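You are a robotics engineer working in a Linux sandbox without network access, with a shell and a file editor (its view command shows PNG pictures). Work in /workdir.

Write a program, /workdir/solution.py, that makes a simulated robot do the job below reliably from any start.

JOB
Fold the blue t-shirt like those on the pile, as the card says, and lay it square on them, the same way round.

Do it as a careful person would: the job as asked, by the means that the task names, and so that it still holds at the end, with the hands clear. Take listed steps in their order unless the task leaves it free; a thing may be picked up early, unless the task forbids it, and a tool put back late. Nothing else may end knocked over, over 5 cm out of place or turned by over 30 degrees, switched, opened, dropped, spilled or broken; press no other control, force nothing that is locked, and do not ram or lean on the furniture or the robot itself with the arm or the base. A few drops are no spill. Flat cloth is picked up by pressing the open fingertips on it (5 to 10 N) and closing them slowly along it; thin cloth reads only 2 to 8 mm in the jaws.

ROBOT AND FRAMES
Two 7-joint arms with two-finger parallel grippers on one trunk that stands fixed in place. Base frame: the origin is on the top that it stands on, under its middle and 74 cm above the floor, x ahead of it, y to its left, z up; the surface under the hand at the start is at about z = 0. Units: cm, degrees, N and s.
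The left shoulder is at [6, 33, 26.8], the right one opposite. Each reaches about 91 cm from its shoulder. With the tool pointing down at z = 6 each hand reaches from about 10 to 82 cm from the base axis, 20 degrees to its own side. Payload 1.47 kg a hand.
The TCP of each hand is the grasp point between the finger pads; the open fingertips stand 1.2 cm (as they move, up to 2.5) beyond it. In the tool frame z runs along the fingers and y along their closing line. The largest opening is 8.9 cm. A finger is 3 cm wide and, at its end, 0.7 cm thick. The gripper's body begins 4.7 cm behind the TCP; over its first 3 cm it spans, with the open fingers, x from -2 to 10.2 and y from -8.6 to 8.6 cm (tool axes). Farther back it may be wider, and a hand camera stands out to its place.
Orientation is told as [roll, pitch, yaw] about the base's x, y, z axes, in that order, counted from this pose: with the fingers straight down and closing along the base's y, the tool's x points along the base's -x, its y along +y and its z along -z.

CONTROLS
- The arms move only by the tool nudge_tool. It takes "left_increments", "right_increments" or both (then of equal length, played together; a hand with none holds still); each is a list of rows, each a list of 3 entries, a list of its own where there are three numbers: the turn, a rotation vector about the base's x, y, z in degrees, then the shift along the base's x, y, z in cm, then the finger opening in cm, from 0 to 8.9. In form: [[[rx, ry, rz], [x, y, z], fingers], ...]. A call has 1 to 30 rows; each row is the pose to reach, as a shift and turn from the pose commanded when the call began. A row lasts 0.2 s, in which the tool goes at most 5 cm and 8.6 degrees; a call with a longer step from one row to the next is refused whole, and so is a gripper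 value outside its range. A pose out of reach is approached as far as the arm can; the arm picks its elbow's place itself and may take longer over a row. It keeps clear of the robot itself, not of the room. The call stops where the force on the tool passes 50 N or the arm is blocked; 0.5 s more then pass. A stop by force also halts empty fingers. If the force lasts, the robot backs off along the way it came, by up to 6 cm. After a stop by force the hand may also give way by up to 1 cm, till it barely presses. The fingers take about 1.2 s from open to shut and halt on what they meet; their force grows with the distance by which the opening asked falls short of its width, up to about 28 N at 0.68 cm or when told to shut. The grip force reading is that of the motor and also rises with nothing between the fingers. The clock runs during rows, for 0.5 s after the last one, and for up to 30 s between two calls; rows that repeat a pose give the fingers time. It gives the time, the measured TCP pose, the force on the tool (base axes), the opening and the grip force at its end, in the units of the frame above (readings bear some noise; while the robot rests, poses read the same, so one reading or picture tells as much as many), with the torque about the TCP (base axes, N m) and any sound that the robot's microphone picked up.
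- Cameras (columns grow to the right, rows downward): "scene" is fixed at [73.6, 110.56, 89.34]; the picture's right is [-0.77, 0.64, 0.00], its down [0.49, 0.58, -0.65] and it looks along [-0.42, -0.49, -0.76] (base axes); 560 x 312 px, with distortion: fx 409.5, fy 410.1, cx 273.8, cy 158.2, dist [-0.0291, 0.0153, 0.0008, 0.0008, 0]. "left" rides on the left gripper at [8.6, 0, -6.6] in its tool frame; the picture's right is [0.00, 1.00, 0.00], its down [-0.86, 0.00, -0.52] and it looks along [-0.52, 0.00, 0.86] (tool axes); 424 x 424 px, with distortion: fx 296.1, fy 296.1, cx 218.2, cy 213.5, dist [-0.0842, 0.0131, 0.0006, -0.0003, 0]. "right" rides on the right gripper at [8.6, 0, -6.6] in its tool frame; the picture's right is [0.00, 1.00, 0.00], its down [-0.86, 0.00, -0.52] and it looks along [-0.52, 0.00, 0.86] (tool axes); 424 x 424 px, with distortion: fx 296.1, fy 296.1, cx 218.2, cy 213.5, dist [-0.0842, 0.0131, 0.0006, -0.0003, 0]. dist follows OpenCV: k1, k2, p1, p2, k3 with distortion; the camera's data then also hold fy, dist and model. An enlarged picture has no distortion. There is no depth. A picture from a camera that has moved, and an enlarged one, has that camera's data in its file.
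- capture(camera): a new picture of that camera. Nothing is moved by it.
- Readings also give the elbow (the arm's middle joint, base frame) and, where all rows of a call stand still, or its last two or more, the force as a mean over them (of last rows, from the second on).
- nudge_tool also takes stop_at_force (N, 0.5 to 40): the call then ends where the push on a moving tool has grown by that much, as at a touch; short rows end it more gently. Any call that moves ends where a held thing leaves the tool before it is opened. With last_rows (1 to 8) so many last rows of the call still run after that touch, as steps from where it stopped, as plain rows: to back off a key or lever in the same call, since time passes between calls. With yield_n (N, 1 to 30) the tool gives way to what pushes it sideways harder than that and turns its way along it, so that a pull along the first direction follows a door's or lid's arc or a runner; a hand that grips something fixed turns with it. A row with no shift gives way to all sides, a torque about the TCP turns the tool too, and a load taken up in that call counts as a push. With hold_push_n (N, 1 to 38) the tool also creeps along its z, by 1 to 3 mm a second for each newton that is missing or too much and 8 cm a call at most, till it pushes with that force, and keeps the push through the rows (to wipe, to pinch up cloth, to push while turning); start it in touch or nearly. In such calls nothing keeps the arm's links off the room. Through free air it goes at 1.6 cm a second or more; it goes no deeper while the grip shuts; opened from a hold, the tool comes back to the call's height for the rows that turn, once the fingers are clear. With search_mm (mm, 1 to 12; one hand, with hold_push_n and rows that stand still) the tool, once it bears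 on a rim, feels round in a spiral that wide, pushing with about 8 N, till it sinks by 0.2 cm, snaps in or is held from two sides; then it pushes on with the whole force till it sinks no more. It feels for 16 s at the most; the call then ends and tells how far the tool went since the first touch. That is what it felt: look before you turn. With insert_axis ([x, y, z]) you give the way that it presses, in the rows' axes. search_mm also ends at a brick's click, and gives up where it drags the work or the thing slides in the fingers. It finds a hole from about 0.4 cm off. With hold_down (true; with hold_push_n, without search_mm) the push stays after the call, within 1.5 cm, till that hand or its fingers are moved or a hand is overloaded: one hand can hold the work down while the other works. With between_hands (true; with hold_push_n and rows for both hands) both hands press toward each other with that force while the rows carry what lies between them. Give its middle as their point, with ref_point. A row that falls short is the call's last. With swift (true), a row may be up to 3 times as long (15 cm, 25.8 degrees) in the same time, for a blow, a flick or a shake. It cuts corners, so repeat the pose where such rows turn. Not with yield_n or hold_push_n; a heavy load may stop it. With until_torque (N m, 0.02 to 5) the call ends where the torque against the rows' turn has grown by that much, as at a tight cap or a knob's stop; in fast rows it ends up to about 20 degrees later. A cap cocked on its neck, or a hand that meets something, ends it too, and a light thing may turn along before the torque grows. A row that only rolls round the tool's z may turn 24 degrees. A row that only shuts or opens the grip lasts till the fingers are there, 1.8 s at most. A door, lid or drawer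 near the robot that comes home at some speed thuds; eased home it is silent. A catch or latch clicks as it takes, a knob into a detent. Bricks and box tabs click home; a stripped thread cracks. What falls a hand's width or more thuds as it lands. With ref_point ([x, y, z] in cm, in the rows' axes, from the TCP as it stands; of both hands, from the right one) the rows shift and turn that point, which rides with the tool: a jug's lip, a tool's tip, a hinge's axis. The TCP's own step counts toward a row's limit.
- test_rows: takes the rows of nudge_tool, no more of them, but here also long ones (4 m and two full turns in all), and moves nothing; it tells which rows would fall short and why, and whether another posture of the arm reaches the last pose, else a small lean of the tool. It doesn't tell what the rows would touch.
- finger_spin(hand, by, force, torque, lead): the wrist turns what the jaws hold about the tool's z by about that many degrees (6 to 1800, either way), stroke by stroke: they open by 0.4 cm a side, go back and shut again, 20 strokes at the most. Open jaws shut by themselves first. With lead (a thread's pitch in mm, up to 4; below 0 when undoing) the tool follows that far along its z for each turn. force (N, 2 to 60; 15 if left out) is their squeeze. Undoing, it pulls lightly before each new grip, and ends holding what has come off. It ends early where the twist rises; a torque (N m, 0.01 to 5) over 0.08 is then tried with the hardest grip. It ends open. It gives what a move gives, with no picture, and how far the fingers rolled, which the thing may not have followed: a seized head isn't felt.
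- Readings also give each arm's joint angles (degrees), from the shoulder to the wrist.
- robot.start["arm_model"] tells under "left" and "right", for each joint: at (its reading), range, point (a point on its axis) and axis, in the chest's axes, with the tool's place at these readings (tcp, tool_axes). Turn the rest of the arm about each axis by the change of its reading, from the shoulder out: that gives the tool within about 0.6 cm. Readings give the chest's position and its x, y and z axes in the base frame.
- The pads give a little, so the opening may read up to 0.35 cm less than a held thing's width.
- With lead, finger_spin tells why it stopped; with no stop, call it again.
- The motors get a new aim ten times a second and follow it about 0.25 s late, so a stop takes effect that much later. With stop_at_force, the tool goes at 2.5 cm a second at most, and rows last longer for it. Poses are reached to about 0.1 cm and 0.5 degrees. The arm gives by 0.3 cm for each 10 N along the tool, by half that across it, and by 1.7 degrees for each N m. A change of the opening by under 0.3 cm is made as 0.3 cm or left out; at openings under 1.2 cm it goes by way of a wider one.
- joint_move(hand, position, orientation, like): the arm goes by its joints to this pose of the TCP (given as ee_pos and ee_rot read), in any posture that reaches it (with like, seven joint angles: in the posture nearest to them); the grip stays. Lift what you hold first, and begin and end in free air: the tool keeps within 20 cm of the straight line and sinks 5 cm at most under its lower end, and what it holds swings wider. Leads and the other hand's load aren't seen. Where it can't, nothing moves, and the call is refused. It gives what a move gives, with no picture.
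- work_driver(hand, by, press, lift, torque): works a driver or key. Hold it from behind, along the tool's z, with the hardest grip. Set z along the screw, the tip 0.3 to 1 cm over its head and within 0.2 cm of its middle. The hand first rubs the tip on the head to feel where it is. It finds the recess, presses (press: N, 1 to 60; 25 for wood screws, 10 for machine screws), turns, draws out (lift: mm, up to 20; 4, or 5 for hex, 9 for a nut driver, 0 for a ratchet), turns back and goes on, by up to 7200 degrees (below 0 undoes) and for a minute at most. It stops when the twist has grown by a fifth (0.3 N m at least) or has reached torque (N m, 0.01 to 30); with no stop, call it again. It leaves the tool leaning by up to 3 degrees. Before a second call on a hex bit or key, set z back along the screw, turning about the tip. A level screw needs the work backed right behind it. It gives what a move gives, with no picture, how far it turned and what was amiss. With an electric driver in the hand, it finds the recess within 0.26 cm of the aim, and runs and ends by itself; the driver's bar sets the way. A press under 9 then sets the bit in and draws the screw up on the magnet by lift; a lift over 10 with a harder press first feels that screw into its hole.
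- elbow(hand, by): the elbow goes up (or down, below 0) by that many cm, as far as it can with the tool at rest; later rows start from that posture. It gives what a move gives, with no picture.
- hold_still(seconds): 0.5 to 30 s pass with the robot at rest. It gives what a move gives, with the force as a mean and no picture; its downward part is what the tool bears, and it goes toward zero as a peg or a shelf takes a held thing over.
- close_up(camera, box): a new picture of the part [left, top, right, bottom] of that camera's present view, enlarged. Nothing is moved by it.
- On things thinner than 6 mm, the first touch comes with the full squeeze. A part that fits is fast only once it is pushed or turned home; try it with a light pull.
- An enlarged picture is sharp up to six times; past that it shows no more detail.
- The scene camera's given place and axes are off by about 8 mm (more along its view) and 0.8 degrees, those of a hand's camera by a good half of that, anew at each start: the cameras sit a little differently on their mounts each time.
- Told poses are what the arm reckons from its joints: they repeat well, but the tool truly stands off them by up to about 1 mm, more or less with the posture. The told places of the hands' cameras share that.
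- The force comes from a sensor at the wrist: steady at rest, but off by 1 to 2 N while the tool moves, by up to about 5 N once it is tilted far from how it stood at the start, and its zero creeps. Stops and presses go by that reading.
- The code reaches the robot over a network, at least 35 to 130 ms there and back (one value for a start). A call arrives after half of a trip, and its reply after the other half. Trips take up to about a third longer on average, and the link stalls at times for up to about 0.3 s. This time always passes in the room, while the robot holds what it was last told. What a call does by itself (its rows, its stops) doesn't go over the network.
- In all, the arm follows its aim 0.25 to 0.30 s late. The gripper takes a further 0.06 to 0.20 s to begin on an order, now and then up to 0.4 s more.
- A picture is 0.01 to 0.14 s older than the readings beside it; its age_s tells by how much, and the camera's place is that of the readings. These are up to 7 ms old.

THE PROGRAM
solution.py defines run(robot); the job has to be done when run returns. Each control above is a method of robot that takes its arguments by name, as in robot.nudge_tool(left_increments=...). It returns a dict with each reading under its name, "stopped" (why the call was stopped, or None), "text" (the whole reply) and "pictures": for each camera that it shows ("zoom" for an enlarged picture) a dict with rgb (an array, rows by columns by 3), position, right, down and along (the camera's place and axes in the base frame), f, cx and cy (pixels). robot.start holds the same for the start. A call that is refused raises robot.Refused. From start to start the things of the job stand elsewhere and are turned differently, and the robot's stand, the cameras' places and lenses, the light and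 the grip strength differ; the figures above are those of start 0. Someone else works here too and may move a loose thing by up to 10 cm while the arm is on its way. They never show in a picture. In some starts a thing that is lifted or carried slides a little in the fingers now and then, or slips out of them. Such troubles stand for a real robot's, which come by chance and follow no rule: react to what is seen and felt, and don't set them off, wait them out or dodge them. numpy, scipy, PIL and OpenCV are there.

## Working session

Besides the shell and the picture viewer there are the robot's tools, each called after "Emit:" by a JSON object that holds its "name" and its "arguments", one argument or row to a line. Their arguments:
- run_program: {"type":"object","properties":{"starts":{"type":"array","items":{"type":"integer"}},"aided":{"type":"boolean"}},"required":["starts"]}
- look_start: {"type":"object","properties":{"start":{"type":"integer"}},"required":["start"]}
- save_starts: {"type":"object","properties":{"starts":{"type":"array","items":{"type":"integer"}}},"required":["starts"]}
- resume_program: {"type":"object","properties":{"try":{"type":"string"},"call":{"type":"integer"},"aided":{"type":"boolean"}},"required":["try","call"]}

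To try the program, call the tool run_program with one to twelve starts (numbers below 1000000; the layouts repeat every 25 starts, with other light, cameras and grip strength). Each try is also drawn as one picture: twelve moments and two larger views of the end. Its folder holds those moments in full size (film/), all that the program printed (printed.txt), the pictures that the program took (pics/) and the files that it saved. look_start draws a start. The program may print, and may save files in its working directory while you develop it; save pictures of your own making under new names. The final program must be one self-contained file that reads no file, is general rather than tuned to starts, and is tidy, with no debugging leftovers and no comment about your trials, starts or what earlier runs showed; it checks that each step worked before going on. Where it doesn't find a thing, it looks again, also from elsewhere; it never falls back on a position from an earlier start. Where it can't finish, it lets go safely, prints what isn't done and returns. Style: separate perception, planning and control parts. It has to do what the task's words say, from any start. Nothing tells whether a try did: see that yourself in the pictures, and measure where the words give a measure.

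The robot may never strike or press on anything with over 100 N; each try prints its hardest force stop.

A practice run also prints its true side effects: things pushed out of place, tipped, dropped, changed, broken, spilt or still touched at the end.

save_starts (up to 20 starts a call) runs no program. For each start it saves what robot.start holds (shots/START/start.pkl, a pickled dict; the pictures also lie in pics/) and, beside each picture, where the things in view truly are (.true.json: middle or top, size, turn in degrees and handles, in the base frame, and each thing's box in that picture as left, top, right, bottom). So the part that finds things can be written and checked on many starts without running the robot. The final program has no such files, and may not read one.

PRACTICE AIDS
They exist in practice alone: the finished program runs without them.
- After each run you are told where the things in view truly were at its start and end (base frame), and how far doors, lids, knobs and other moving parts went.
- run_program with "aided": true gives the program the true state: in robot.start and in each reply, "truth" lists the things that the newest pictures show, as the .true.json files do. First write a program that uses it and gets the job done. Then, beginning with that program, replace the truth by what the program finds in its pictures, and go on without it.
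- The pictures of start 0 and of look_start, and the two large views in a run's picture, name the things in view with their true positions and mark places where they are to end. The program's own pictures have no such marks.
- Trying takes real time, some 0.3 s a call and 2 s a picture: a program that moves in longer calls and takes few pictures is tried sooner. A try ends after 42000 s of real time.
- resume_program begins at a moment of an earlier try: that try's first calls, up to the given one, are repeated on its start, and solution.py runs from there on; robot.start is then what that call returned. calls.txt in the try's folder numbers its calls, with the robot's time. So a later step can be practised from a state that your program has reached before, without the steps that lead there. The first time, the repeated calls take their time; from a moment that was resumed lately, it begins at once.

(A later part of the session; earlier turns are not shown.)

Emit:
{"name": "run_program", "arguments": {
  "starts": [27,29,30,32,34,37,39,41,42,43,45,49],
  "aided": true
}}

```text
start 27: the program ran to its end; ended at 513 s after 189 calls; force stops 0; side effects: none; picture: runs/032_start27/film.png
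truly, at the start (base frame, cm): blue t-shirt middle [25.6, 6.5, 4.3], its own corners (two of the hem, then the upper outer ends) [[27.7, 3.4, 0.3], [25.6, -1.6, 0.2], [17.2, 8.7, 0.1], [33.3, 17.6, 0.1]], the middle of its top edge [26.2, 6.6, 0.9], 13% lying open; folding card middle [36.4, 54.6, 10.7], turned 48.0 degrees; folded blue t-shirt middle [61.4, 30.6, 2.9], turned 46.0 degrees; folded blue t-shirt middle [60.6, 32.4, 0.9], turned 44.0 degrees
truly, at the end (base frame, cm): blue t-shirt middle [37.8, 11.4, 2.8], its own corners (two of the hem, then the upper outer ends) [[17.9, -14.8, 0.2], [35.7, 11.8, 1.1], [53.2, 20.1, 2.9], [36.0, 4.9, 0.1]], the middle of its top edge [50.1, 13.5, 1.1], 22% lying open; folding card middle [36.4, 54.6, 10.7], turned 48.0 degrees
Attempt 1 failed: the left hand has no room to look.
Not done: the shirt does not lie neatly folded on the pile (time is up).

start 29: the program ran to its end; ended at 453 s after 166 calls; force stops 0; side effects: none; picture: runs/032_start29/film.png
truly, at the start (base frame, cm): blue t-shirt middle [40.9, 22.6, 4.3], its own corners (two of the hem, then the upper outer ends) [[44.3, 21.0, 0.3], [45.1, 15.7, 0.2], [32.6, 19.9, 0.1], [41.4, 36.0, 0.1]], the middle of its top edge [41.3, 22.9, 0.9], 13% lying open; folding card middle [47.7, 75.1, 10.7], turned 56.0 degrees; folded blue t-shirt middle [69.6, 48.0, 2.9], turned 50.0 degrees; folded blue t-shirt middle [68.5, 49.3, 0.9], turned 47.0 degrees
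truly, at the end (base frame, cm): blue t-shirt middle [69.9, 47.0, 5.1], its own corners (two of the hem, then the upper outer ends) [[55.9, 48.2, 4.8], [63.7, 57.8, 5.5], [69.6, 56.6, 4.9], [64.7, 54.7, 6.4]], the middle of its top edge [55.7, 58.8, 4.1], 30% lying open
Attempt 1 failed: the shirt does not lie square on the pile.
Not done: the shirt does not lie neatly folded on the pile (time is up).

start 30: the program ran to its end; ended at 549 s after 199 calls; force stops 0; side effects: none; picture: runs/032_start30/film.png
truly, at the start (base frame, cm): blue t-shirt middle [22.1, 2.1, 4.3], its own corners (two of the hem, then the upper outer ends) [[25.5, 0.5, 0.3], [26.4, -4.8, 0.2], [13.8, -0.5, 0.1], [22.7, 15.6, 0.1]], the middle of its top edge [22.6, 2.5, 0.9], 13% lying open; folded blue t-shirt middle [53.7, 28.6, 2.9], turned 43.0 degrees; folded blue t-shirt middle [53.3, 30.6, 0.9], turned 40.0 degrees; folding card middle [31.1, 53.6, 10.7], turned 48.0 degrees
truly, at the end (base frame, cm): blue t-shirt middle [31.4, 5.7, 2.2], its own corners (two of the hem, then the upper outer ends) [[45.4, 17.8, 5.3], [43.0, 6.0, 0.2], [14.1, -16.9, 2.0], [24.5, 9.9, 0.1]], the middle of its top edge [29.1, -1.7, 1.0], 24% lying open
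Attempt 1 failed: the shirt does not lie square on the pile.
Not done: the shirt does not lie neatly folded on the pile (time is up).

start 32: the program ran to its end; ended at 499 s after 174 calls; force stops 0; side effects: none; picture: runs/032_start32/film.png
truly, at the start (base frame, cm): blue t-shirt middle [32.3, 11.5, 4.3], its own corners (two of the hem, then the upper outer ends) [[34.5, 8.4, 0.3], [32.7, 3.3, 0.2], [23.7, 13.0, 0.1], [39.1, 23.0, 0.1]], the middle of its top edge [32.8, 11.6, 0.9], 13% lying open; folded blue t-shirt middle [58.0, 31.1, 2.9], turned 40.0 degrees; folded blue t-shirt middle [57.9, 33.3, 0.9], turned 38.0 degrees; folding card middle [39.5, 62.0, 10.7], turned 54.0 degrees
truly, at the end (base frame, cm): blue t-shirt middle [37.5, 9.7, 2.5], its own corners (two of the hem, then the upper outer ends) [[51.8, 8.6, 1.5], [45.4, 24.0, 2.5], [31.1, 11.1, 0.7], [28.8, 0.7, 0.1]], the middle of its top edge [26.5, -8.0, 0.3], 23% lying open
Attempt 1 failed: the shirt does not lie open.
Not done: the shirt does not lie neatly folded on the pile (time is up).

start 34: the program ran to its end; ended at 415 s after 153 calls; force stops 0; side effects: none; picture: runs/032_start34/film.png
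truly, at the start (base frame, cm): blue t-shirt middle [31.0, 7.6, 4.3], its own corners (two of the hem, then the upper outer ends) [[34.3, 6.0, 0.3], [35.2, 0.6, 0.2], [22.6, 5.0, 0.1], [31.7, 21.0, 0.1]], the middle of its top edge [31.4, 7.9, 0.9], 13% lying open; folding card middle [29.1, 54.8, 10.7], turned 35.0 degrees; folded blue t-shirt middle [54.3, 31.0, 2.9], turned 47.0 degrees; folded blue t-shirt middle [53.5, 32.7, 0.9], turned 44.0 degrees
truly, at the end (base frame, cm): blue t-shirt middle [55.6, 29.4, 5.1], its own corners (two of the hem, then the upper outer ends) [[41.7, 31.7, 4.9], [50.6, 42.6, 5.4], [58.0, 36.2, 5.6], [51.7, 36.4, 6.1]], the middle of its top edge [41.2, 40.8, 4.1], 30% lying open

start 37: the program ran to its end; ended at 474 s after 172 calls; force stops 0; side effects: none; picture: runs/032_start37/film.png
truly, at the start (base frame, cm): blue t-shirt middle [28.4, 6.9, 4.3], its own corners (two of the hem, then the upper outer ends) [[31.0, 4.2, 0.3], [29.9, -1.1, 0.2], [19.6, 7.3, 0.1], [33.6, 19.3, 0.1]], the middle of its top edge [28.9, 7.1, 0.9], 13% lying open; folded blue t-shirt middle [56.1, 34.2, 2.9], turned 49.0 degrees; folded blue t-shirt middle [55.1, 35.6, 0.9], turned 47.0 degrees; folding card middle [25.1, 53.5, 10.7], turned 48.0 degrees
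truly, at the end (base frame, cm): blue t-shirt middle [58.5, 31.0, 5.1], its own corners (two of the hem, then the upper outer ends) [[44.4, 32.0, 4.7], [54.6, 43.7, 5.1], [56.4, 37.4, 4.4], [54.7, 38.8, 6.3]], the middle of its top edge [45.6, 44.3, 4.4], 30% lying open
Attempt 1 failed: the shirt does not lie square on the pile.
Not done: the shirt does not lie neatly folded on the pile (time is up).

start 39: the program ran to its end; ended at 414 s after 160 calls; force stops 0; side effects: none; picture: runs/032_start39/film.png
truly, at the start (base frame, cm): blue t-shirt middle [31.9, 9.0, 4.3], its own corners (two of the hem, then the upper outer ends) [[35.6, 8.0, 0.3], [37.2, 2.9, 0.2], [24.2, 5.1, 0.1], [30.4, 22.4, 0.1]], the middle of its top edge [32.3, 9.4, 0.9], 14% lying open; folding card middle [32.1, 62.8, 10.7], turned 52.0 degrees; folded blue t-shirt middle [58.4, 38.4, 2.9], turned 44.0 degrees; folded blue t-shirt middle [57.8, 40.3, 0.9], turned 42.0 degrees
truly, at the end (base frame, cm): blue t-shirt middle [60.3, 37.1, 5.1], its own corners (two of the hem, then the upper outer ends) [[45.6, 37.1, 4.8], [51.8, 46.4, 4.9], [59.1, 42.7, 4.7], [57.1, 43.9, 6.2]], the middle of its top edge [45.5, 47.4, 4.1], 30% lying open

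start 41: the program ran to its end; ended at 480 s after 174 calls; force stops 0; side effects: none; picture: runs/032_start41/film.png
truly, at the start (base frame, cm): blue t-shirt middle [36.7, 9.2, 4.3], its own corners (two of the hem, then the upper outer ends) [[39.8, 7.0, 0.3], [39.6, 1.6, 0.2], [28.1, 8.2, 0.1], [39.9, 22.3, 0.1]], the middle of its top edge [37.2, 9.5, 0.9], 13% lying open; folding card middle [46.5, 62.1, 10.7], turned 45.0 degrees; folded blue t-shirt middle [62.4, 32.7, 2.9], turned 47.0 degrees
truly, at the end (base frame, cm): blue t-shirt middle [64.1, 30.3, 5.0], its own corners (two of the hem, then the upper outer ends) [[49.1, 32.2, 4.9], [60.5, 44.3, 4.8], [68.4, 39.1, 4.9], [53.6, 31.0, 4.7]], the middle of its top edge [51.8, 43.2, 4.1], 30% lying open; folding card middle [46.5, 62.1, 10.7], turned 45.0 degrees

start 42: the program ran to its end; ended at 435 s after 163 calls; force stops 0; side effects: none; picture: runs/032_start42/film.png
truly, at the start (base frame, cm): blue t-shirt middle [29.8, 15.1, 4.3], its own corners (two of the hem, then the upper outer ends) [[32.5, 12.6, 0.3], [31.6, 7.2, 0.2], [21.1, 15.3, 0.1], [34.6, 27.7, 0.1]], the middle of its top edge [30.3, 15.3, 0.9], 13% lying open; folding card middle [38.5, 67.6, 10.7], turned 44.0 degrees; folded blue t-shirt middle [60.4, 41.6, 2.9], turned 41.0 degrees; folded blue t-shirt middle [60.2, 43.7, 0.9], turned 39.0 degrees
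truly, at the end (base frame, cm): blue t-shirt middle [61.1, 41.0, 5.1], its own corners (two of the hem, then the upper outer ends) [[46.6, 43.3, 4.9], [55.0, 54.1, 5.1], [64.8, 50.9, 4.9], [56.8, 46.6, 5.4]], the middle of its top edge [46.4, 50.5, 4.1], 30% lying open

start 43: the program ran to its end; ended at 505 s after 177 calls; force stops 0; side effects: none; picture: runs/032_start43/film.png
truly, at the start (base frame, cm): blue t-shirt middle [44.4, 13.6, 4.3], its own corners (two of the hem, then the upper outer ends) [[47.2, 11.1, 0.4], [46.6, 5.7, 0.2], [35.7, 13.3, 0.1], [48.7, 26.4, 0.1]], the middle of its top edge [44.9, 13.8, 0.9], 14% lying open; folding card middle [44.6, 62.7, 10.7], turned 48.0 degrees
truly, at the end (base frame, cm): blue t-shirt middle [43.2, 11.7, 3.0], its own corners (two of the hem, then the upper outer ends) [[23.6, -12.1, 0.7], [40.5, 9.4, 0.1], [45.7, 29.2, 0.4], [30.8, 3.6, 2.4]], the middle of its top edge [42.7, 21.1, 2.9], 18% lying open
Attempt 1 failed: stopped in row 4 (left hand): the held thing left the tool; the commanded pose is now the measured one.
Not done: the shirt does not lie neatly folded on the pile (time is up).

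start 45: the program ran to its end; ended at 509 s after 177 calls; force stops 0; side effects: none; picture: runs/032_start45/film.png
truly, at the start (base frame, cm): blue t-shirt middle [29.5, 4.2, 4.3], its own corners (two of the hem, then the upper outer ends) [[32.8, 2.2, 0.3], [33.0, -3.2, 0.2], [21.0, 2.5, 0.1], [31.7, 17.5, 0.1]], the middle of its top edge [30.0, 4.5, 0.9], 13% lying open; folded blue t-shirt middle [58.5, 32.7, 2.9], turned 43.0 degrees; folding card middle [28.9, 55.5, 10.7], turned 45.0 degrees; folded blue t-shirt middle [58.0, 34.6, 0.9], turned 41.0 degrees
truly, at the end (base frame, cm): blue t-shirt middle [60.8, 28.9, 5.3], its own corners (two of the hem, then the upper outer ends) [[45.1, 22.3, 4.7], [54.1, 27.0, 5.2], [59.6, 33.1, 5.4], [56.2, 27.0, 5.2]], the middle of its top edge [45.9, 42.2, 4.1], 31% lying open
Attempt 1 failed: the shirt does not lie square on the pile.
Not done: the shirt does not lie neatly folded on the pile (time is up).

start 49: the program ran to its end; ended at 475 s after 173 calls; force stops 0; side effects: none; picture: runs/032_start49/film.png
truly, at the start (base frame, cm): blue t-shirt middle [30.5, 7.3, 4.3], its own corners (two of the hem, then the upper outer ends) [[33.8, 5.5, 0.3], [34.2, 0.1, 0.2], [22.1, 5.4, 0.1], [32.2, 20.7, 0.1]], the middle of its top edge [31.0, 7.7, 0.9], 13% lying open; folded blue t-shirt middle [55.7, 35.6, 2.9], turned 45.0 degrees; folded blue t-shirt middle [55.1, 37.4, 0.9], turned 42.0 degrees; folding card middle [35.7, 61.9, 10.7], turned 44.0 degrees
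truly, at the end (base frame, cm): blue t-shirt middle [36.1, 14.9, 2.5], its own corners (two of the hem, then the upper outer ends) [[23.9, -5.3, 0.2], [33.6, 17.3, 0.2], [44.3, 27.9, 0.2], [33.1, 3.9, 0.8]], the middle of its top edge [46.8, 21.3, 0.6], 19% lying open
Attempt 1 failed: the folded shirt does not show its front.
Not done: the shirt does not lie neatly folded on the pile (time is up).
```

```bash
cd /workdir; ls; ls runs | tail -20; wc -l src/*.py
```

```text
dev
keep
pics
runs
shots
solution.py
src
src_v2
src_v3
src_v4
src_v5
src_v6
start0
v
029_start48
029_start56
030_start0
030_start11
031_start28
031_start44
031_start50
031_start61
032_start27
032_start29
032_start30
032_start32
032_start34
032_start37
032_start39
032_start41
032_start42
032_start43
032_start45
032_start49
  250 src/a_base.py
  232 src/b_sight.py
  301 src/c_plan.py
  168 src/d_control.py
  492 src/e_job.py
 1443 total
```

```bash
cd /workdir; cat src/e_job.py
```

```text
class Job:
    """The steps of the job, each checked before the next."""

    def __init__(self, robot):
        self.arms = Arms(robot)
        self.site = None
        self.outline = None
        self.on_pile = False
        self.pile_under_top = Placement([0, 0], 0)

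    # -- looking

    def survey(self):
        """Find the pile, the table's edge and its end; two views of the pile tell how the camera sits."""
        arms = self.arms
        arms.swing("right", Aim([36, -40, 35], 0, WIDE, 0))
        for spot, yaw in (([37, 40], 15), ([25, 58], 15), ([45, 25], 0), ([40, 55], -30)):
            arms.swing("left", Aim(at(spot, 58), yaw, WIDE, -31 * heading(yaw)))
            pile = find_pile(arms.picture("left")) or find_pile(arms.picture("scene"))
            if pile is None:
                continue
            sightings = []
            for turn in (120, 0):
                self.go({"left": Site.lookout(pile.outer(PRINT_ON_PILE), 56, pile.angle + turn)})
                sightings.append(find_pile(arms.picture("left"), pile.origin))
            if all(sightings):
                shift = (sightings[0].origin - sightings[1].origin) @ pile.axes.T
                bias = np.linalg.solve(Placement([0, 0], 120).axes.T - np.eye(2), shift)
                arms.camera_bias["left"] = bias * (np.linalg.norm(bias) < 2)
            picture = arms.picture("left")
            pile = find_pile(picture, pile.origin)
            edge = pile and find_edge(picture, pile, (17, 45), (-50, 25))
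            if edge:
                break
        else:
            raise Trouble("the pile and the table's edge were not found")
        room = free_run(picture, Placement(pile.origin, edge.angle + 90), (21, 50))
        frame = Placement([0, 0], edge.angle)
        pile = Placement(frame.inner(pile.origin), pile.angle - edge.angle)
        arms.set_frame(edge.angle)
        self.site = Site(frame.inner(edge.origin)[0], pile.origin[1] + room, pile, arms.shoulders)

    def view_from(self, lookout, hand="left"):
        """A picture of that hand's camera. The other hand makes way unless it holds the shirt."""
        arms, idle = self.arms, other(hand)
        self.go({hand: lookout} if arms.holds(idle) else {hand: lookout, idle: self.site.rest(idle)})
        for arm in HANDS:
            if arms.contorted(arm) and not arms.holds(arm):
                arms.relax(arm)
        if distance(arms.tip(hand), lookout.tip) > 8:
            raise Trouble(f"the {hand} hand has no room to look")
        return arms.picture(hand)

    def look(self, height=0.5, lookout=None, hand="left"):
        """The shirt's outline on the bare table."""
        site = self.site
        picture = self.view_from(lookout or site.overview(hand), hand)
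        self.outline = TopView(picture, site.edge, (site.bed.origin[1] - 35, site.pile_start - 0.4), height).cloth()
        return self.outline

    def look_at_heap(self):
        """A near view of the shirt, wherever it lies on the table. If no hand sees it there, it may be on the pile."""
        for hand in HANDS:
            try:
                heap = self.look(hand=hand).points.mean(0)
            except Trouble:
                continue
            return self.look(0.5, Site.lookout([self.site.edge - 22, heap[1]], 46))
        self.on_pile = True
        raise Trouble("the shirt is not in view")

    def look_at_pile(self, expected):
        for shift, height in ((0, 50), (-18, 58), (12, 58)):
            top = find_pile(self.view_from(Site.lookout(expected + [0, shift], height)), expected)
            if top:
                self.site.pile = Placement(top.outer(self.pile_under_top.origin), top.angle + self.pile_under_top.angle)
                return self.site.pile
        raise Trouble("the pile is not in view")

    def look_at_stack(self, height):
        site = self.site
        picture = self.view_from(Site.lookout(site.pile.origin, 52))
        return TopView(picture, site.edge + 3, site.pile.origin[1] + np.array([-26, 26]), height).cloth()

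    # -- handling

    def go(self, *stations):
        stopped = self.arms.move(*stations)
        if stopped:
            raise Trouble(stopped)

    def carry(self, *stations):
        self.go(*stations)
        for hand in HANDS:
            if self.arms.aims[hand].opening == 0 and not self.arms.holds(hand):
                raise Trouble(f"the {hand} hand has no cloth in it")

    def touch(self, grips, force, approach=14.0):
        arms = self.arms
        grips = {hand: arms.levelled(hand, grip) for hand, grip in grips.items()}
        self.go({hand: Aim(grip.tip + approach * UP).after(grip) for hand, grip in grips.items()},
                {hand: Aim(grip.tip + 2.2 * UP) for hand, grip in grips.items()})
        for hand, grip in grips.items():
            if distance(arms.tip(hand)[:2], grip.tip[:2]) > 1.5:
                raise Trouble(f"the {hand} hand does not get there")
            arms.move({hand: Aim(at(grip.tip, -1.5)), "speed": 2.5}, stop_at_force=force)

    def pinch(self, grips, thickness=0.15):
        """Pinch up that much cloth; a hand that gets less tries again farther in."""
        arms = self.arms
        for approach in (14.0, 4.0, 4.0):
            self.touch(grips, 5.0, approach)
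            self.go({hand: Aim(arms.aims[hand].tip - 0.14 * UP) for hand in grips},
                    {hand: Aim(opening=0) for hand in grips})
            grips = {hand: Aim(grip.tip + at(self.outline.inward(grip.tip[:2]), 0)).after(grip)
                     for hand, grip in grips.items() if not arms.holds(hand, thickness)}
            if not grips:
                return
            self.go({hand: Aim(arms.aims[hand].tip + 0.5 * UP, opening=grip.opening) for hand, grip in grips.items()})
        raise Trouble("the fingers get no hold of the cloth")

    def held_spots(self, frame):
        return {hand: frame.inner(self.arms.tip(hand)[:2]) for hand in HANDS}

    def release(self, wipes):
        """Let go, stroking the pinched edge flat on the way out."""
        ends = {hand: self.arms.aims[hand].tip + at(wipe, 0) for hand, wipe in wipes.items()}
        ends = {hand: at(end, max(end[2], self.site.floor(end) + 1.5)) for hand, end in ends.items()}
        self.go({hand: Aim(opening=2.5) for hand in ends},
                {**{hand: Aim(end) for hand, end in ends.items()}, "speed": 8.0},
                {hand: Aim(end + 12 * UP) for hand, end in ends.items()})

    def slide(self, hand, places, spot):
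        """Press two fingertips on that spot of a flat thing and slide it from the first place through the others."""
        arms, start = self.arms, places[0]
        self.touch({hand: Aim(self.site.above(start.outer(spot), 0), start.angle + 90, WIDE, 0)}, 3.5)
        yaw, height = arms.aims[hand].yaw, arms.tip(hand)[2]
        arms.move({hand: Aim(), "rows": 3},
                  *[{hand: Aim(at(place.outer(spot), height), yaw + place.angle - start.angle), "speed": 11.0, "rows": 3}
                    for place in places[1:]], hold_push_n=7.0)
        lifted = {hand: Aim(at(arms.tip(hand), 14))}
        if arms.move(lifted):
            self.go(lifted)

    def put_down(self):
        """Lay whatever the hands still hold on the bare table, and take them away."""
        arms, site = self.arms, self.site
        holding = [hand for hand in HANDS if arms.holds(hand)]
        if len(holding) == 2:
            middle = at(site.free_spot(), 40)
            arms.move({hand: Aim(at(arms.tip(hand), 40)) for hand in HANDS},
                      both(Aim(middle + [0, 16, 0], lean=0), Aim(middle - [0, 16, 0], lean=0)))
        for hand in HANDS:
            if hand not in holding[:1]:
                self.withdraw(hand)
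        for hand in holding[:1]:
            self.on_pile = False
            spot = site.free_spot()
            arms.move({hand: Aim(at(arms.tip(hand), 62), lean=0)}, {hand: Aim(at(spot - [0, 24], 74))},
                      {"rows": 3}, {hand: Aim(at(spot, 46))}, {hand: Aim(at(spot + [0, 14], 6))})
            self.withdraw(hand)

    def withdraw(self, hand):
        tip = self.arms.tip(hand)
        self.arms.move({hand: Aim(at(tip, max(tip[2], self.site.floor(tip) + 1)), opening=4.0)},
                       {hand: Aim(at(tip, max(tip[2], 25)))}, {hand: self.site.rest(hand)})

    def take_off_pile(self):
        """Lift a shirt that lies badly off the pile: by what hangs over most, or else by its chest."""
        site = self.site
        self.on_pile = False
        self.outline = self.look_at_stack(PILE_TOP)
        overhang = (abs(site.pile.inner(self.outline.rim)) - PILE_HALF).max(1)
        spot = self.outline.rim[overhang.argmax()]
        spot = spot + 2 * self.outline.inward(spot) if overhang.max() > 8 else site.pile.outer([-12, 0])
        self.pinch({"left": site.grip("left", spot, site.pile.angle + 90, 4.5)})
        self.put_down()

    # -- making room

    def slide_pile(self, goal):
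        pile = self.look_at_pile(self.site.pile.origin)
        for _ in range(4):
            if distance(pile.origin, goal.origin) < 1.6:
                return
            self.slide("left", [pile, goal], [-0.5, -3])
            pile = self.look_at_pile(goal.origin)
        raise Trouble("the pile does not slide")

    def push_pile_home(self):
        """With the fingertips against the lowest shirt's side, so that the top one is left as it lies."""
        site = self.site
        for _ in range(6):
            if distance(site.pile.origin, site.home.origin) < 2.8:
                return
            side, shift = next_push(site)
            behind = unit(side)
            start = site.pile.origin + side + 4.7 * behind
            end = start - 4 * behind + shift
            self.go({"left": Aim(at(start, 16), 45 + wrap(bearing(side) - 45, 180), WIDE, 15 * behind)},
                    {"left": Aim(at(start, -0.5)), "speed": 12.0}, {"left": Aim(at(end, -0.5)), "speed": 8.0},
                    {"left": Aim(at(end + 3 * behind, 0))}, {"left": Aim(at(end + 3 * behind, 14))})
            self.look_at_pile(site.pile.origin + shift)
        raise Trouble("pushing does not get it there")

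    # -- opening the heap

    def take_end(self, corner):
        """The right hand takes a corner; the left one fetches it first if it lies too far off."""
        site = self.site
        if distance(corner.origin, site.shoulders["right"]) > 82 or site.crowding("right", corner.origin) > 3:
            spot = np.array([site.edge - 18, site.clearing[1] - 12])
            self.go({"right": site.rest("right")})
            self.pinch({"left": site.corner_grip("left", corner)})
            self.carry({"left": Aim(at(corner.origin, 20))}, {"left": Aim(at(spot + [0, 8], 30))},
                       {"left": Aim(at(spot, 2))})
            self.release({"left": (0, -3)})
            corner = min(self.look().corners(), key=lambda found: distance(found.origin, spot))
        self.go({"left": site.rest("left")})
        self.pinch({"right": site.corner_grip("right", corner)})

    def take_tail(self):
        """The shirt hangs out from the right hand and trails on the table; the left takes its far end."""
        site = self.site
        end = site.clearing + TAIL_DRAG
        self.carry({"right": Aim(at((self.arms.tip("right")[:2] + site.clearing) / 2, 22))})
        for height in (48, 29):
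            self.carry(both(site.rest("left"), Aim()), {"right": Aim(at(site.clearing, height + 32), 90, lean=0)},
                       {"rows": 4}, {"right": Aim(at(end, height)), "speed": 18})
            tail = tail_end(self.look())
            if tail.origin[1] > end[1] + 12:
                break
        self.pinch({"left": site.corner_grip("left", tail)})

    def spread(self, slack=None):
        """Raise both held points and draw them gently apart. Gives the length of cloth between them."""
        arms, site = self.arms, self.site
        self.carry({hand: Aim(at(arms.tip(hand), max(arms.tip(hand)[2], 16))) for hand in HANDS},
                   holding_up(site, slack or np.clip(distance(arms.tip("left"), arms.tip("right")), 40, 56)))
        arms.move({**holding_up(site, 80), "speed": 2.5}, stop_at_force=2.0)
        if not all(arms.holds(hand) for hand in HANDS):
            raise Trouble("the shirt slipped out while it was spread")
        return distance(arms.tip("left"), arms.tip("right"))

    def tip_out(self, span):
        """Raise the left hand over the right, so that what lies caught between them falls free, and spread again."""
        self.carry(holding_up(self.site, span - 4, 62), {"rows": 5})
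        return self.spread()

    def drape(self, span, slack):
        """Lay what hangs between the hands on the table, its lowest part outermost and that much of its top in folds.

        The right hand lets go and looks."""
        site = self.site
        right = np.array([site.edge - 34, site.bed.origin[1] + 5])
        left = right + [0, span - 1.5]
        back = [0.4 * excess(slack - 30), 0]
        self.carry(both(Aim(at(left + [24, 0], 44)), Aim(at(right + [24, 0], 44))),
                   both(Aim(at(left, slack)), Aim(at(right, slack)), speed=16),
                   both(Aim(site.above(left + back, 5)), Aim(at(right + back, 3))))
        self.release({"right": (0, -2)})
        return self.look(hand="right")

    def take_by_side(self):
        """From a corner in the right hand, regrip till it has a shoulder and the left the very corner of the hem.

        Under both sleeves hangs the whole hem. Under a sleeve and the opposite hem corner hangs the other
        sleeve, with its shoulder and the collar."""
        site = self.site
        self.take_tail()
        hem, by_sleeves = None, False
        for _ in range(8):
            self.mind_time()
            span = self.spread()
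            if by_sleeves and span < 60:
                span = self.tip_out(span)
            diagonal = bool(hem) or span > 76.5
            outline = self.drape(span, 29 if diagonal else 37 if by_sleeves else 32)
            corners = outline.corners()
            lowest = max(corners, key=lambda corner: corner.origin[0] - 0.1 * corner.width)
            dropped = min(corners, key=lambda corner: corner.origin[1])
            shirt = diagonal and find_shoulder(outline, lowest.origin)
            if shirt:
                self.pinch({"right": Aim(at(shirt.outer(SHOULDER_GRIP), 0), shirt.angle + 90, 3.5, 0)})
                return self.spread()
            hem = find_hem(outline, site.edge - 24) if span > 52 else None
            by_sleeves = not hem and span > 60
            if by_sleeves and lowest.origin[1] < dropped.origin[1] + span / 2:
                self.pinch({"right": site.corner_grip("right", lowest)})
                continue
            self.release({"left": (0, 0)})
            if hem or by_sleeves:
                left = site.corner_grip("left", hem[1], 90) if hem else site.corner_grip("left", lowest)
                self.pinch(both(left, site.corner_grip("right", dropped)))
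            else:
                self.take_end(lowest)
                self.take_tail()
        raise Trouble("the shirt does not come untangled")

    def lay_out(self, span, overreach):
        """Draw the shirt onto the table; the side that lies beyond the hands comes to lie on top."""
        self.carry(*laying_path(self.site, span, overreach))
        self.release({"left": (2.5 if overreach else -1.5, 0), "right": (-1.5, 0)})
        shirt = OpenShirt(self.look(), self.site.bed)
        if shirt.miss > 2.5 or distance(shirt.inner(shirt.corner), HEM_CORNER) > 5:
            raise Trouble("the shirt does not lie open")
        return shirt

    def turn_over(self, shirt):
        """Lift the open shirt by both ends of its outer fold line and lay it out on its other face."""
        shoulder = -shirt.outline.extent(shirt.collar, -90, FOLD_GRIP)
        ends = {"left": shirt.hem.outer([-1.9, shirt.hem.inner(shirt.corner)[1] + HEM_CORNER[0] - FOLD_GRIP]),
                "right": shirt.collar.outer([FOLD_GRIP, shoulder + 1.9])}
        self.pinch({hand: self.site.grip(hand, end, shirt.angle) for hand, end in ends.items()})
        self.carry({hand: Aim(at(end - [4, 0], 16)) for hand, end in ends.items()},
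                   {hand: Aim(at(end - [4, 0], 44)) for hand, end in ends.items()})
        length = distance(*ends.values())
        return self.lay_out(np.clip(self.spread(length) - 1, length + 0.5, length + 4), 0.0)

    def open_out(self):
        """Bring the shirt to lie open, back up, with its inner side and sleeve folded in."""
        self.take_end(loose_end(self.look_at_heap(), self.site))
        span = self.take_by_side()
        shirt = self.turn_over(self.lay_out(min(span - 1, 63), 6.5))
        if shirt.outline.shows_print():
            shirt = self.turn_over(shirt)
        if shirt.outline.shows_print():
            raise Trouble("the shirt does not lie on its front")
        return shirt

    # -- folding

    def fold_outer_side(self, shirt):
        """Turn the outer side in by its hem corner and its sleeve's root; that draws the sleeve onto the table.

        The left hand keeps the hem corner in place till the sleeve is folded in as well."""
        site = self.site
        grips = {"left": site.grip("left", shirt.corner - [1.7, 1.8] @ shirt.axes, shirt.angle),
                 "right": site.grip("right", shirt.outer([22.5, 12]), shirt.angle)}
        if min(shirt.inner(grip.tip[:2])[0] for grip in grips.values()) < FOLD_HALF + 4:
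            raise Trouble("the outer side does not lie on the table")
        folds = {"left": STRIP_WIDTH - shirt.outline.extent(shirt, 180, -60) + 1.1,
                 "right": 0.75 * STRIP_WIDTH - 0.5 * shirt.outline.extent(shirt, 180, -12) + 2.0}
        self.pinch(grips)
        self.carry(*turning_over(shirt, self.held_spots(shirt), folds))
        self.release({"right": -2 * shirt.axes[0]})
        self.fold_outer_sleeve(shirt)
        self.release({"left": -2.5 * shirt.axes[0]})
        return Strip(self.look(1.0), site.bed)

    def fold_outer_sleeve(self, shirt):
        """Roll what sticks out of the sleeve over onto the back."""
        site = self.site
        outline = self.look(1.0, hand="right")
        shirt = Placement(find_collar(outline, site.bed, (-10, 9))[0].origin, shirt.angle)
        reach, down = find_sleeve_tip(outline, shirt, site.edge)
        if reach > FOLD_HALF + 2:
            self.pinch({"right": site.grip("right", shirt.outer([reach - 1.6, down]), shirt.angle)})
            self.carry(*rolling_over(shirt, self.held_spots(shirt)["right"], reach))
            self.release({"right": -4.5 * shirt.axes[0]})

    def fold_across(self, strip):
        """Carry the shoulders over to the hem, so that the hem ends up behind and the front on top."""
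        arms, site = self.arms, self.site
        widths = strip.sides(range(8, 62, 3)).sum(1)
        if widths.max() > 33 or widths.min() < 25:
            raise Trouble("the sides are not folded in evenly")
        flat = arms.picture("scene")
        self.pinch({hand: Aim(at(strip.outer(spot), 0), strip.angle, 3.8, 0)
                    for hand, spot in shoulder_spots(site, strip).items()}, 0.25)
        start = Placement((arms.tip("left") + arms.tip("right"))[:2] / 2, strip.angle)
        across, down = strip.inner(start.origin)
        travel = 2 * (FOLD_LENGTH - down) - FOLD_LOSS
        line = folding_line(site, strip, start.origin, travel)
        self.carry(*drawing_back(start, line, self.held_spots(start)))

        trailing = strip.inner(line.origin)[1] + np.array([37, 50])
        middle = np.diff(strip.sides(np.arange(*trailing, 2))).mean() / 2
        drift = sideways_shift(flat, arms.picture("scene"), strip, trailing)
        line = Placement(line.origin, bearing(strip.outer([across + middle + drift - 0.3, trailing.mean()]) - line.origin) - 90)
        self.carry(*carrying_over(site, line, self.held_spots(line), travel))
        self.release({hand: 5 * line.axes[1] for hand in HANDS})

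    def finish_parcel(self):
        """Stroke the collar out if it still lies turned back, and measure the folded shirt."""
        parcel = Parcel(self.look(1.5))
        for height in (1.9, 1.3):
            if not parcel.shows_collar():
                self.go(*stroking_collar(parcel, height))
                parcel = Parcel(self.look(1.5))
        if not parcel.shows_collar() or abs(parcel.size - FOLDED_SIZE).max() > 2.2 or parcel.bulge() > 1.4:
            raise Trouble("the shirt is not folded neatly and to size")
        return parcel

    # -- putting it on the pile

    def turn_round(self, parcel):
        """Slide the folded shirt to its stand, turning it the way round of the pile."""
        stand = self.site.stand
        for _ in range(4):
            self.go({"left": self.site.overview("left")})
            self.slide("right", turning_path(self.site, parcel, stand), [3, -2])
            parcel = Parcel(self.look(1.5, Site.lookout(stand.origin, 48)))
            if abs(wrap(stand.angle - parcel.angle)) < 7 and distance(stand.origin, parcel.origin) < 2.5:
                return parcel
        raise Trouble("the folded shirt did not turn")

    def stack(self, parcel):
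        """Tow the folded shirt up onto the pile by both ends of the side next to it, with all layers in the grip."""
        pile = self.site.pile
        hem = 2 * parcel.size[0] - HEM_CORNER[1] + 2
        lengthwise = {"left": hem + 3.0 - parcel.size[0] / 2, "right": parcel.size[0] / 2 - 2.6}
        spots = {hand: np.array([x, parcel.outline.extent(parcel, 90, -x) - 1.9]) for hand, x in lengthwise.items()}
        self.pinch({hand: Aim(at(parcel.outer(spot), 0.8), parcel.angle, 4.5, 8 * parcel.axes[1])
                    for hand, spot in spots.items()}, 0.65)
        self.on_pile = True
        self.carry(*towing(parcel, pile, self.held_spots(parcel)))
        self.release({hand: 1.5 * pile.axes[1] for hand in HANDS})

    def check_stack(self, parcel, bare_pile):
        pile = self.site.pile
        stack = self.look_at_stack(PILE_TOP + 1.0)
        place = parcel.placed_on(bare_pile, stack)
        signs = np.array([[1, 1], [1, -1], [-1, -1], [-1, 1]])
        misses = pile.inner(place.outer(signs * parcel.size / 2)) - signs * FOLDED_SIZE / 2
        if max(abs(misses).max(), (abs(pile.inner(stack.rim)) - FOLDED_SIZE / 2).max()) > 2.4:
            raise Trouble("the shirt does not lie square on the pile")
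        top = self.look_at_pile(pile.origin)
        self.pile_under_top = Placement(top.inner(pile.origin), pile.angle - top.angle)
        self.site.pile = pile

    # -- the whole job

    def attempt(self):
        site = self.site
        self.slide_pile(site.parking)
        self.fold_across(self.fold_outer_side(self.open_out()))
        parcel = self.turn_round(self.finish_parcel())
        self.slide_pile(site.loading(parcel))
        bare_pile = self.look_at_stack(PILE_TOP)
        self.stack(parcel)
        self.check_stack(parcel, bare_pile)

    def mind_time(self):
        if self.arms.state["clock"] > TIME_LIMIT:
            raise TimeUp("time is up")

    def fold_and_stack(self):
        """Whenever a step fails, the shirt is put down and opened out anew."""
        for count in range(ATTEMPTS):
            self.mind_time()
            try:
                if count:
                    self.start_over()
                return self.attempt()
            except Trouble as trouble:
                print(f"Attempt {count + 1} failed: {trouble}.")
        raise Trouble("no attempt worked")

    def start_over(self):
        self.put_down()
        if self.on_pile:
            self.take_off_pile()

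    def tidy_up(self):
        """Let go of everything, bring the pile back to its place and take the hands away."""
        if any(self.arms.holds(hand) for hand in HANDS):
            self.put_down()
        try:
            if self.on_pile:
                self.push_pile_home()
            else:
                self.slide_pile(self.site.home)
        finally:
            for hand in HANDS:
                self.withdraw(hand)


def run(robot):
    job = Job(robot)
    try:
        job.survey()
        job.fold_and_stack()
    except (Trouble, TimeUp) as reason:
        print(f"Not done: the shirt does not lie neatly folded on the pile ({reason}).")
    try:
        if job.site:
            job.tidy_up()
    except Trouble as reason:
        print(f"Not done: the pile may not be back in its place ({reason}).")
```

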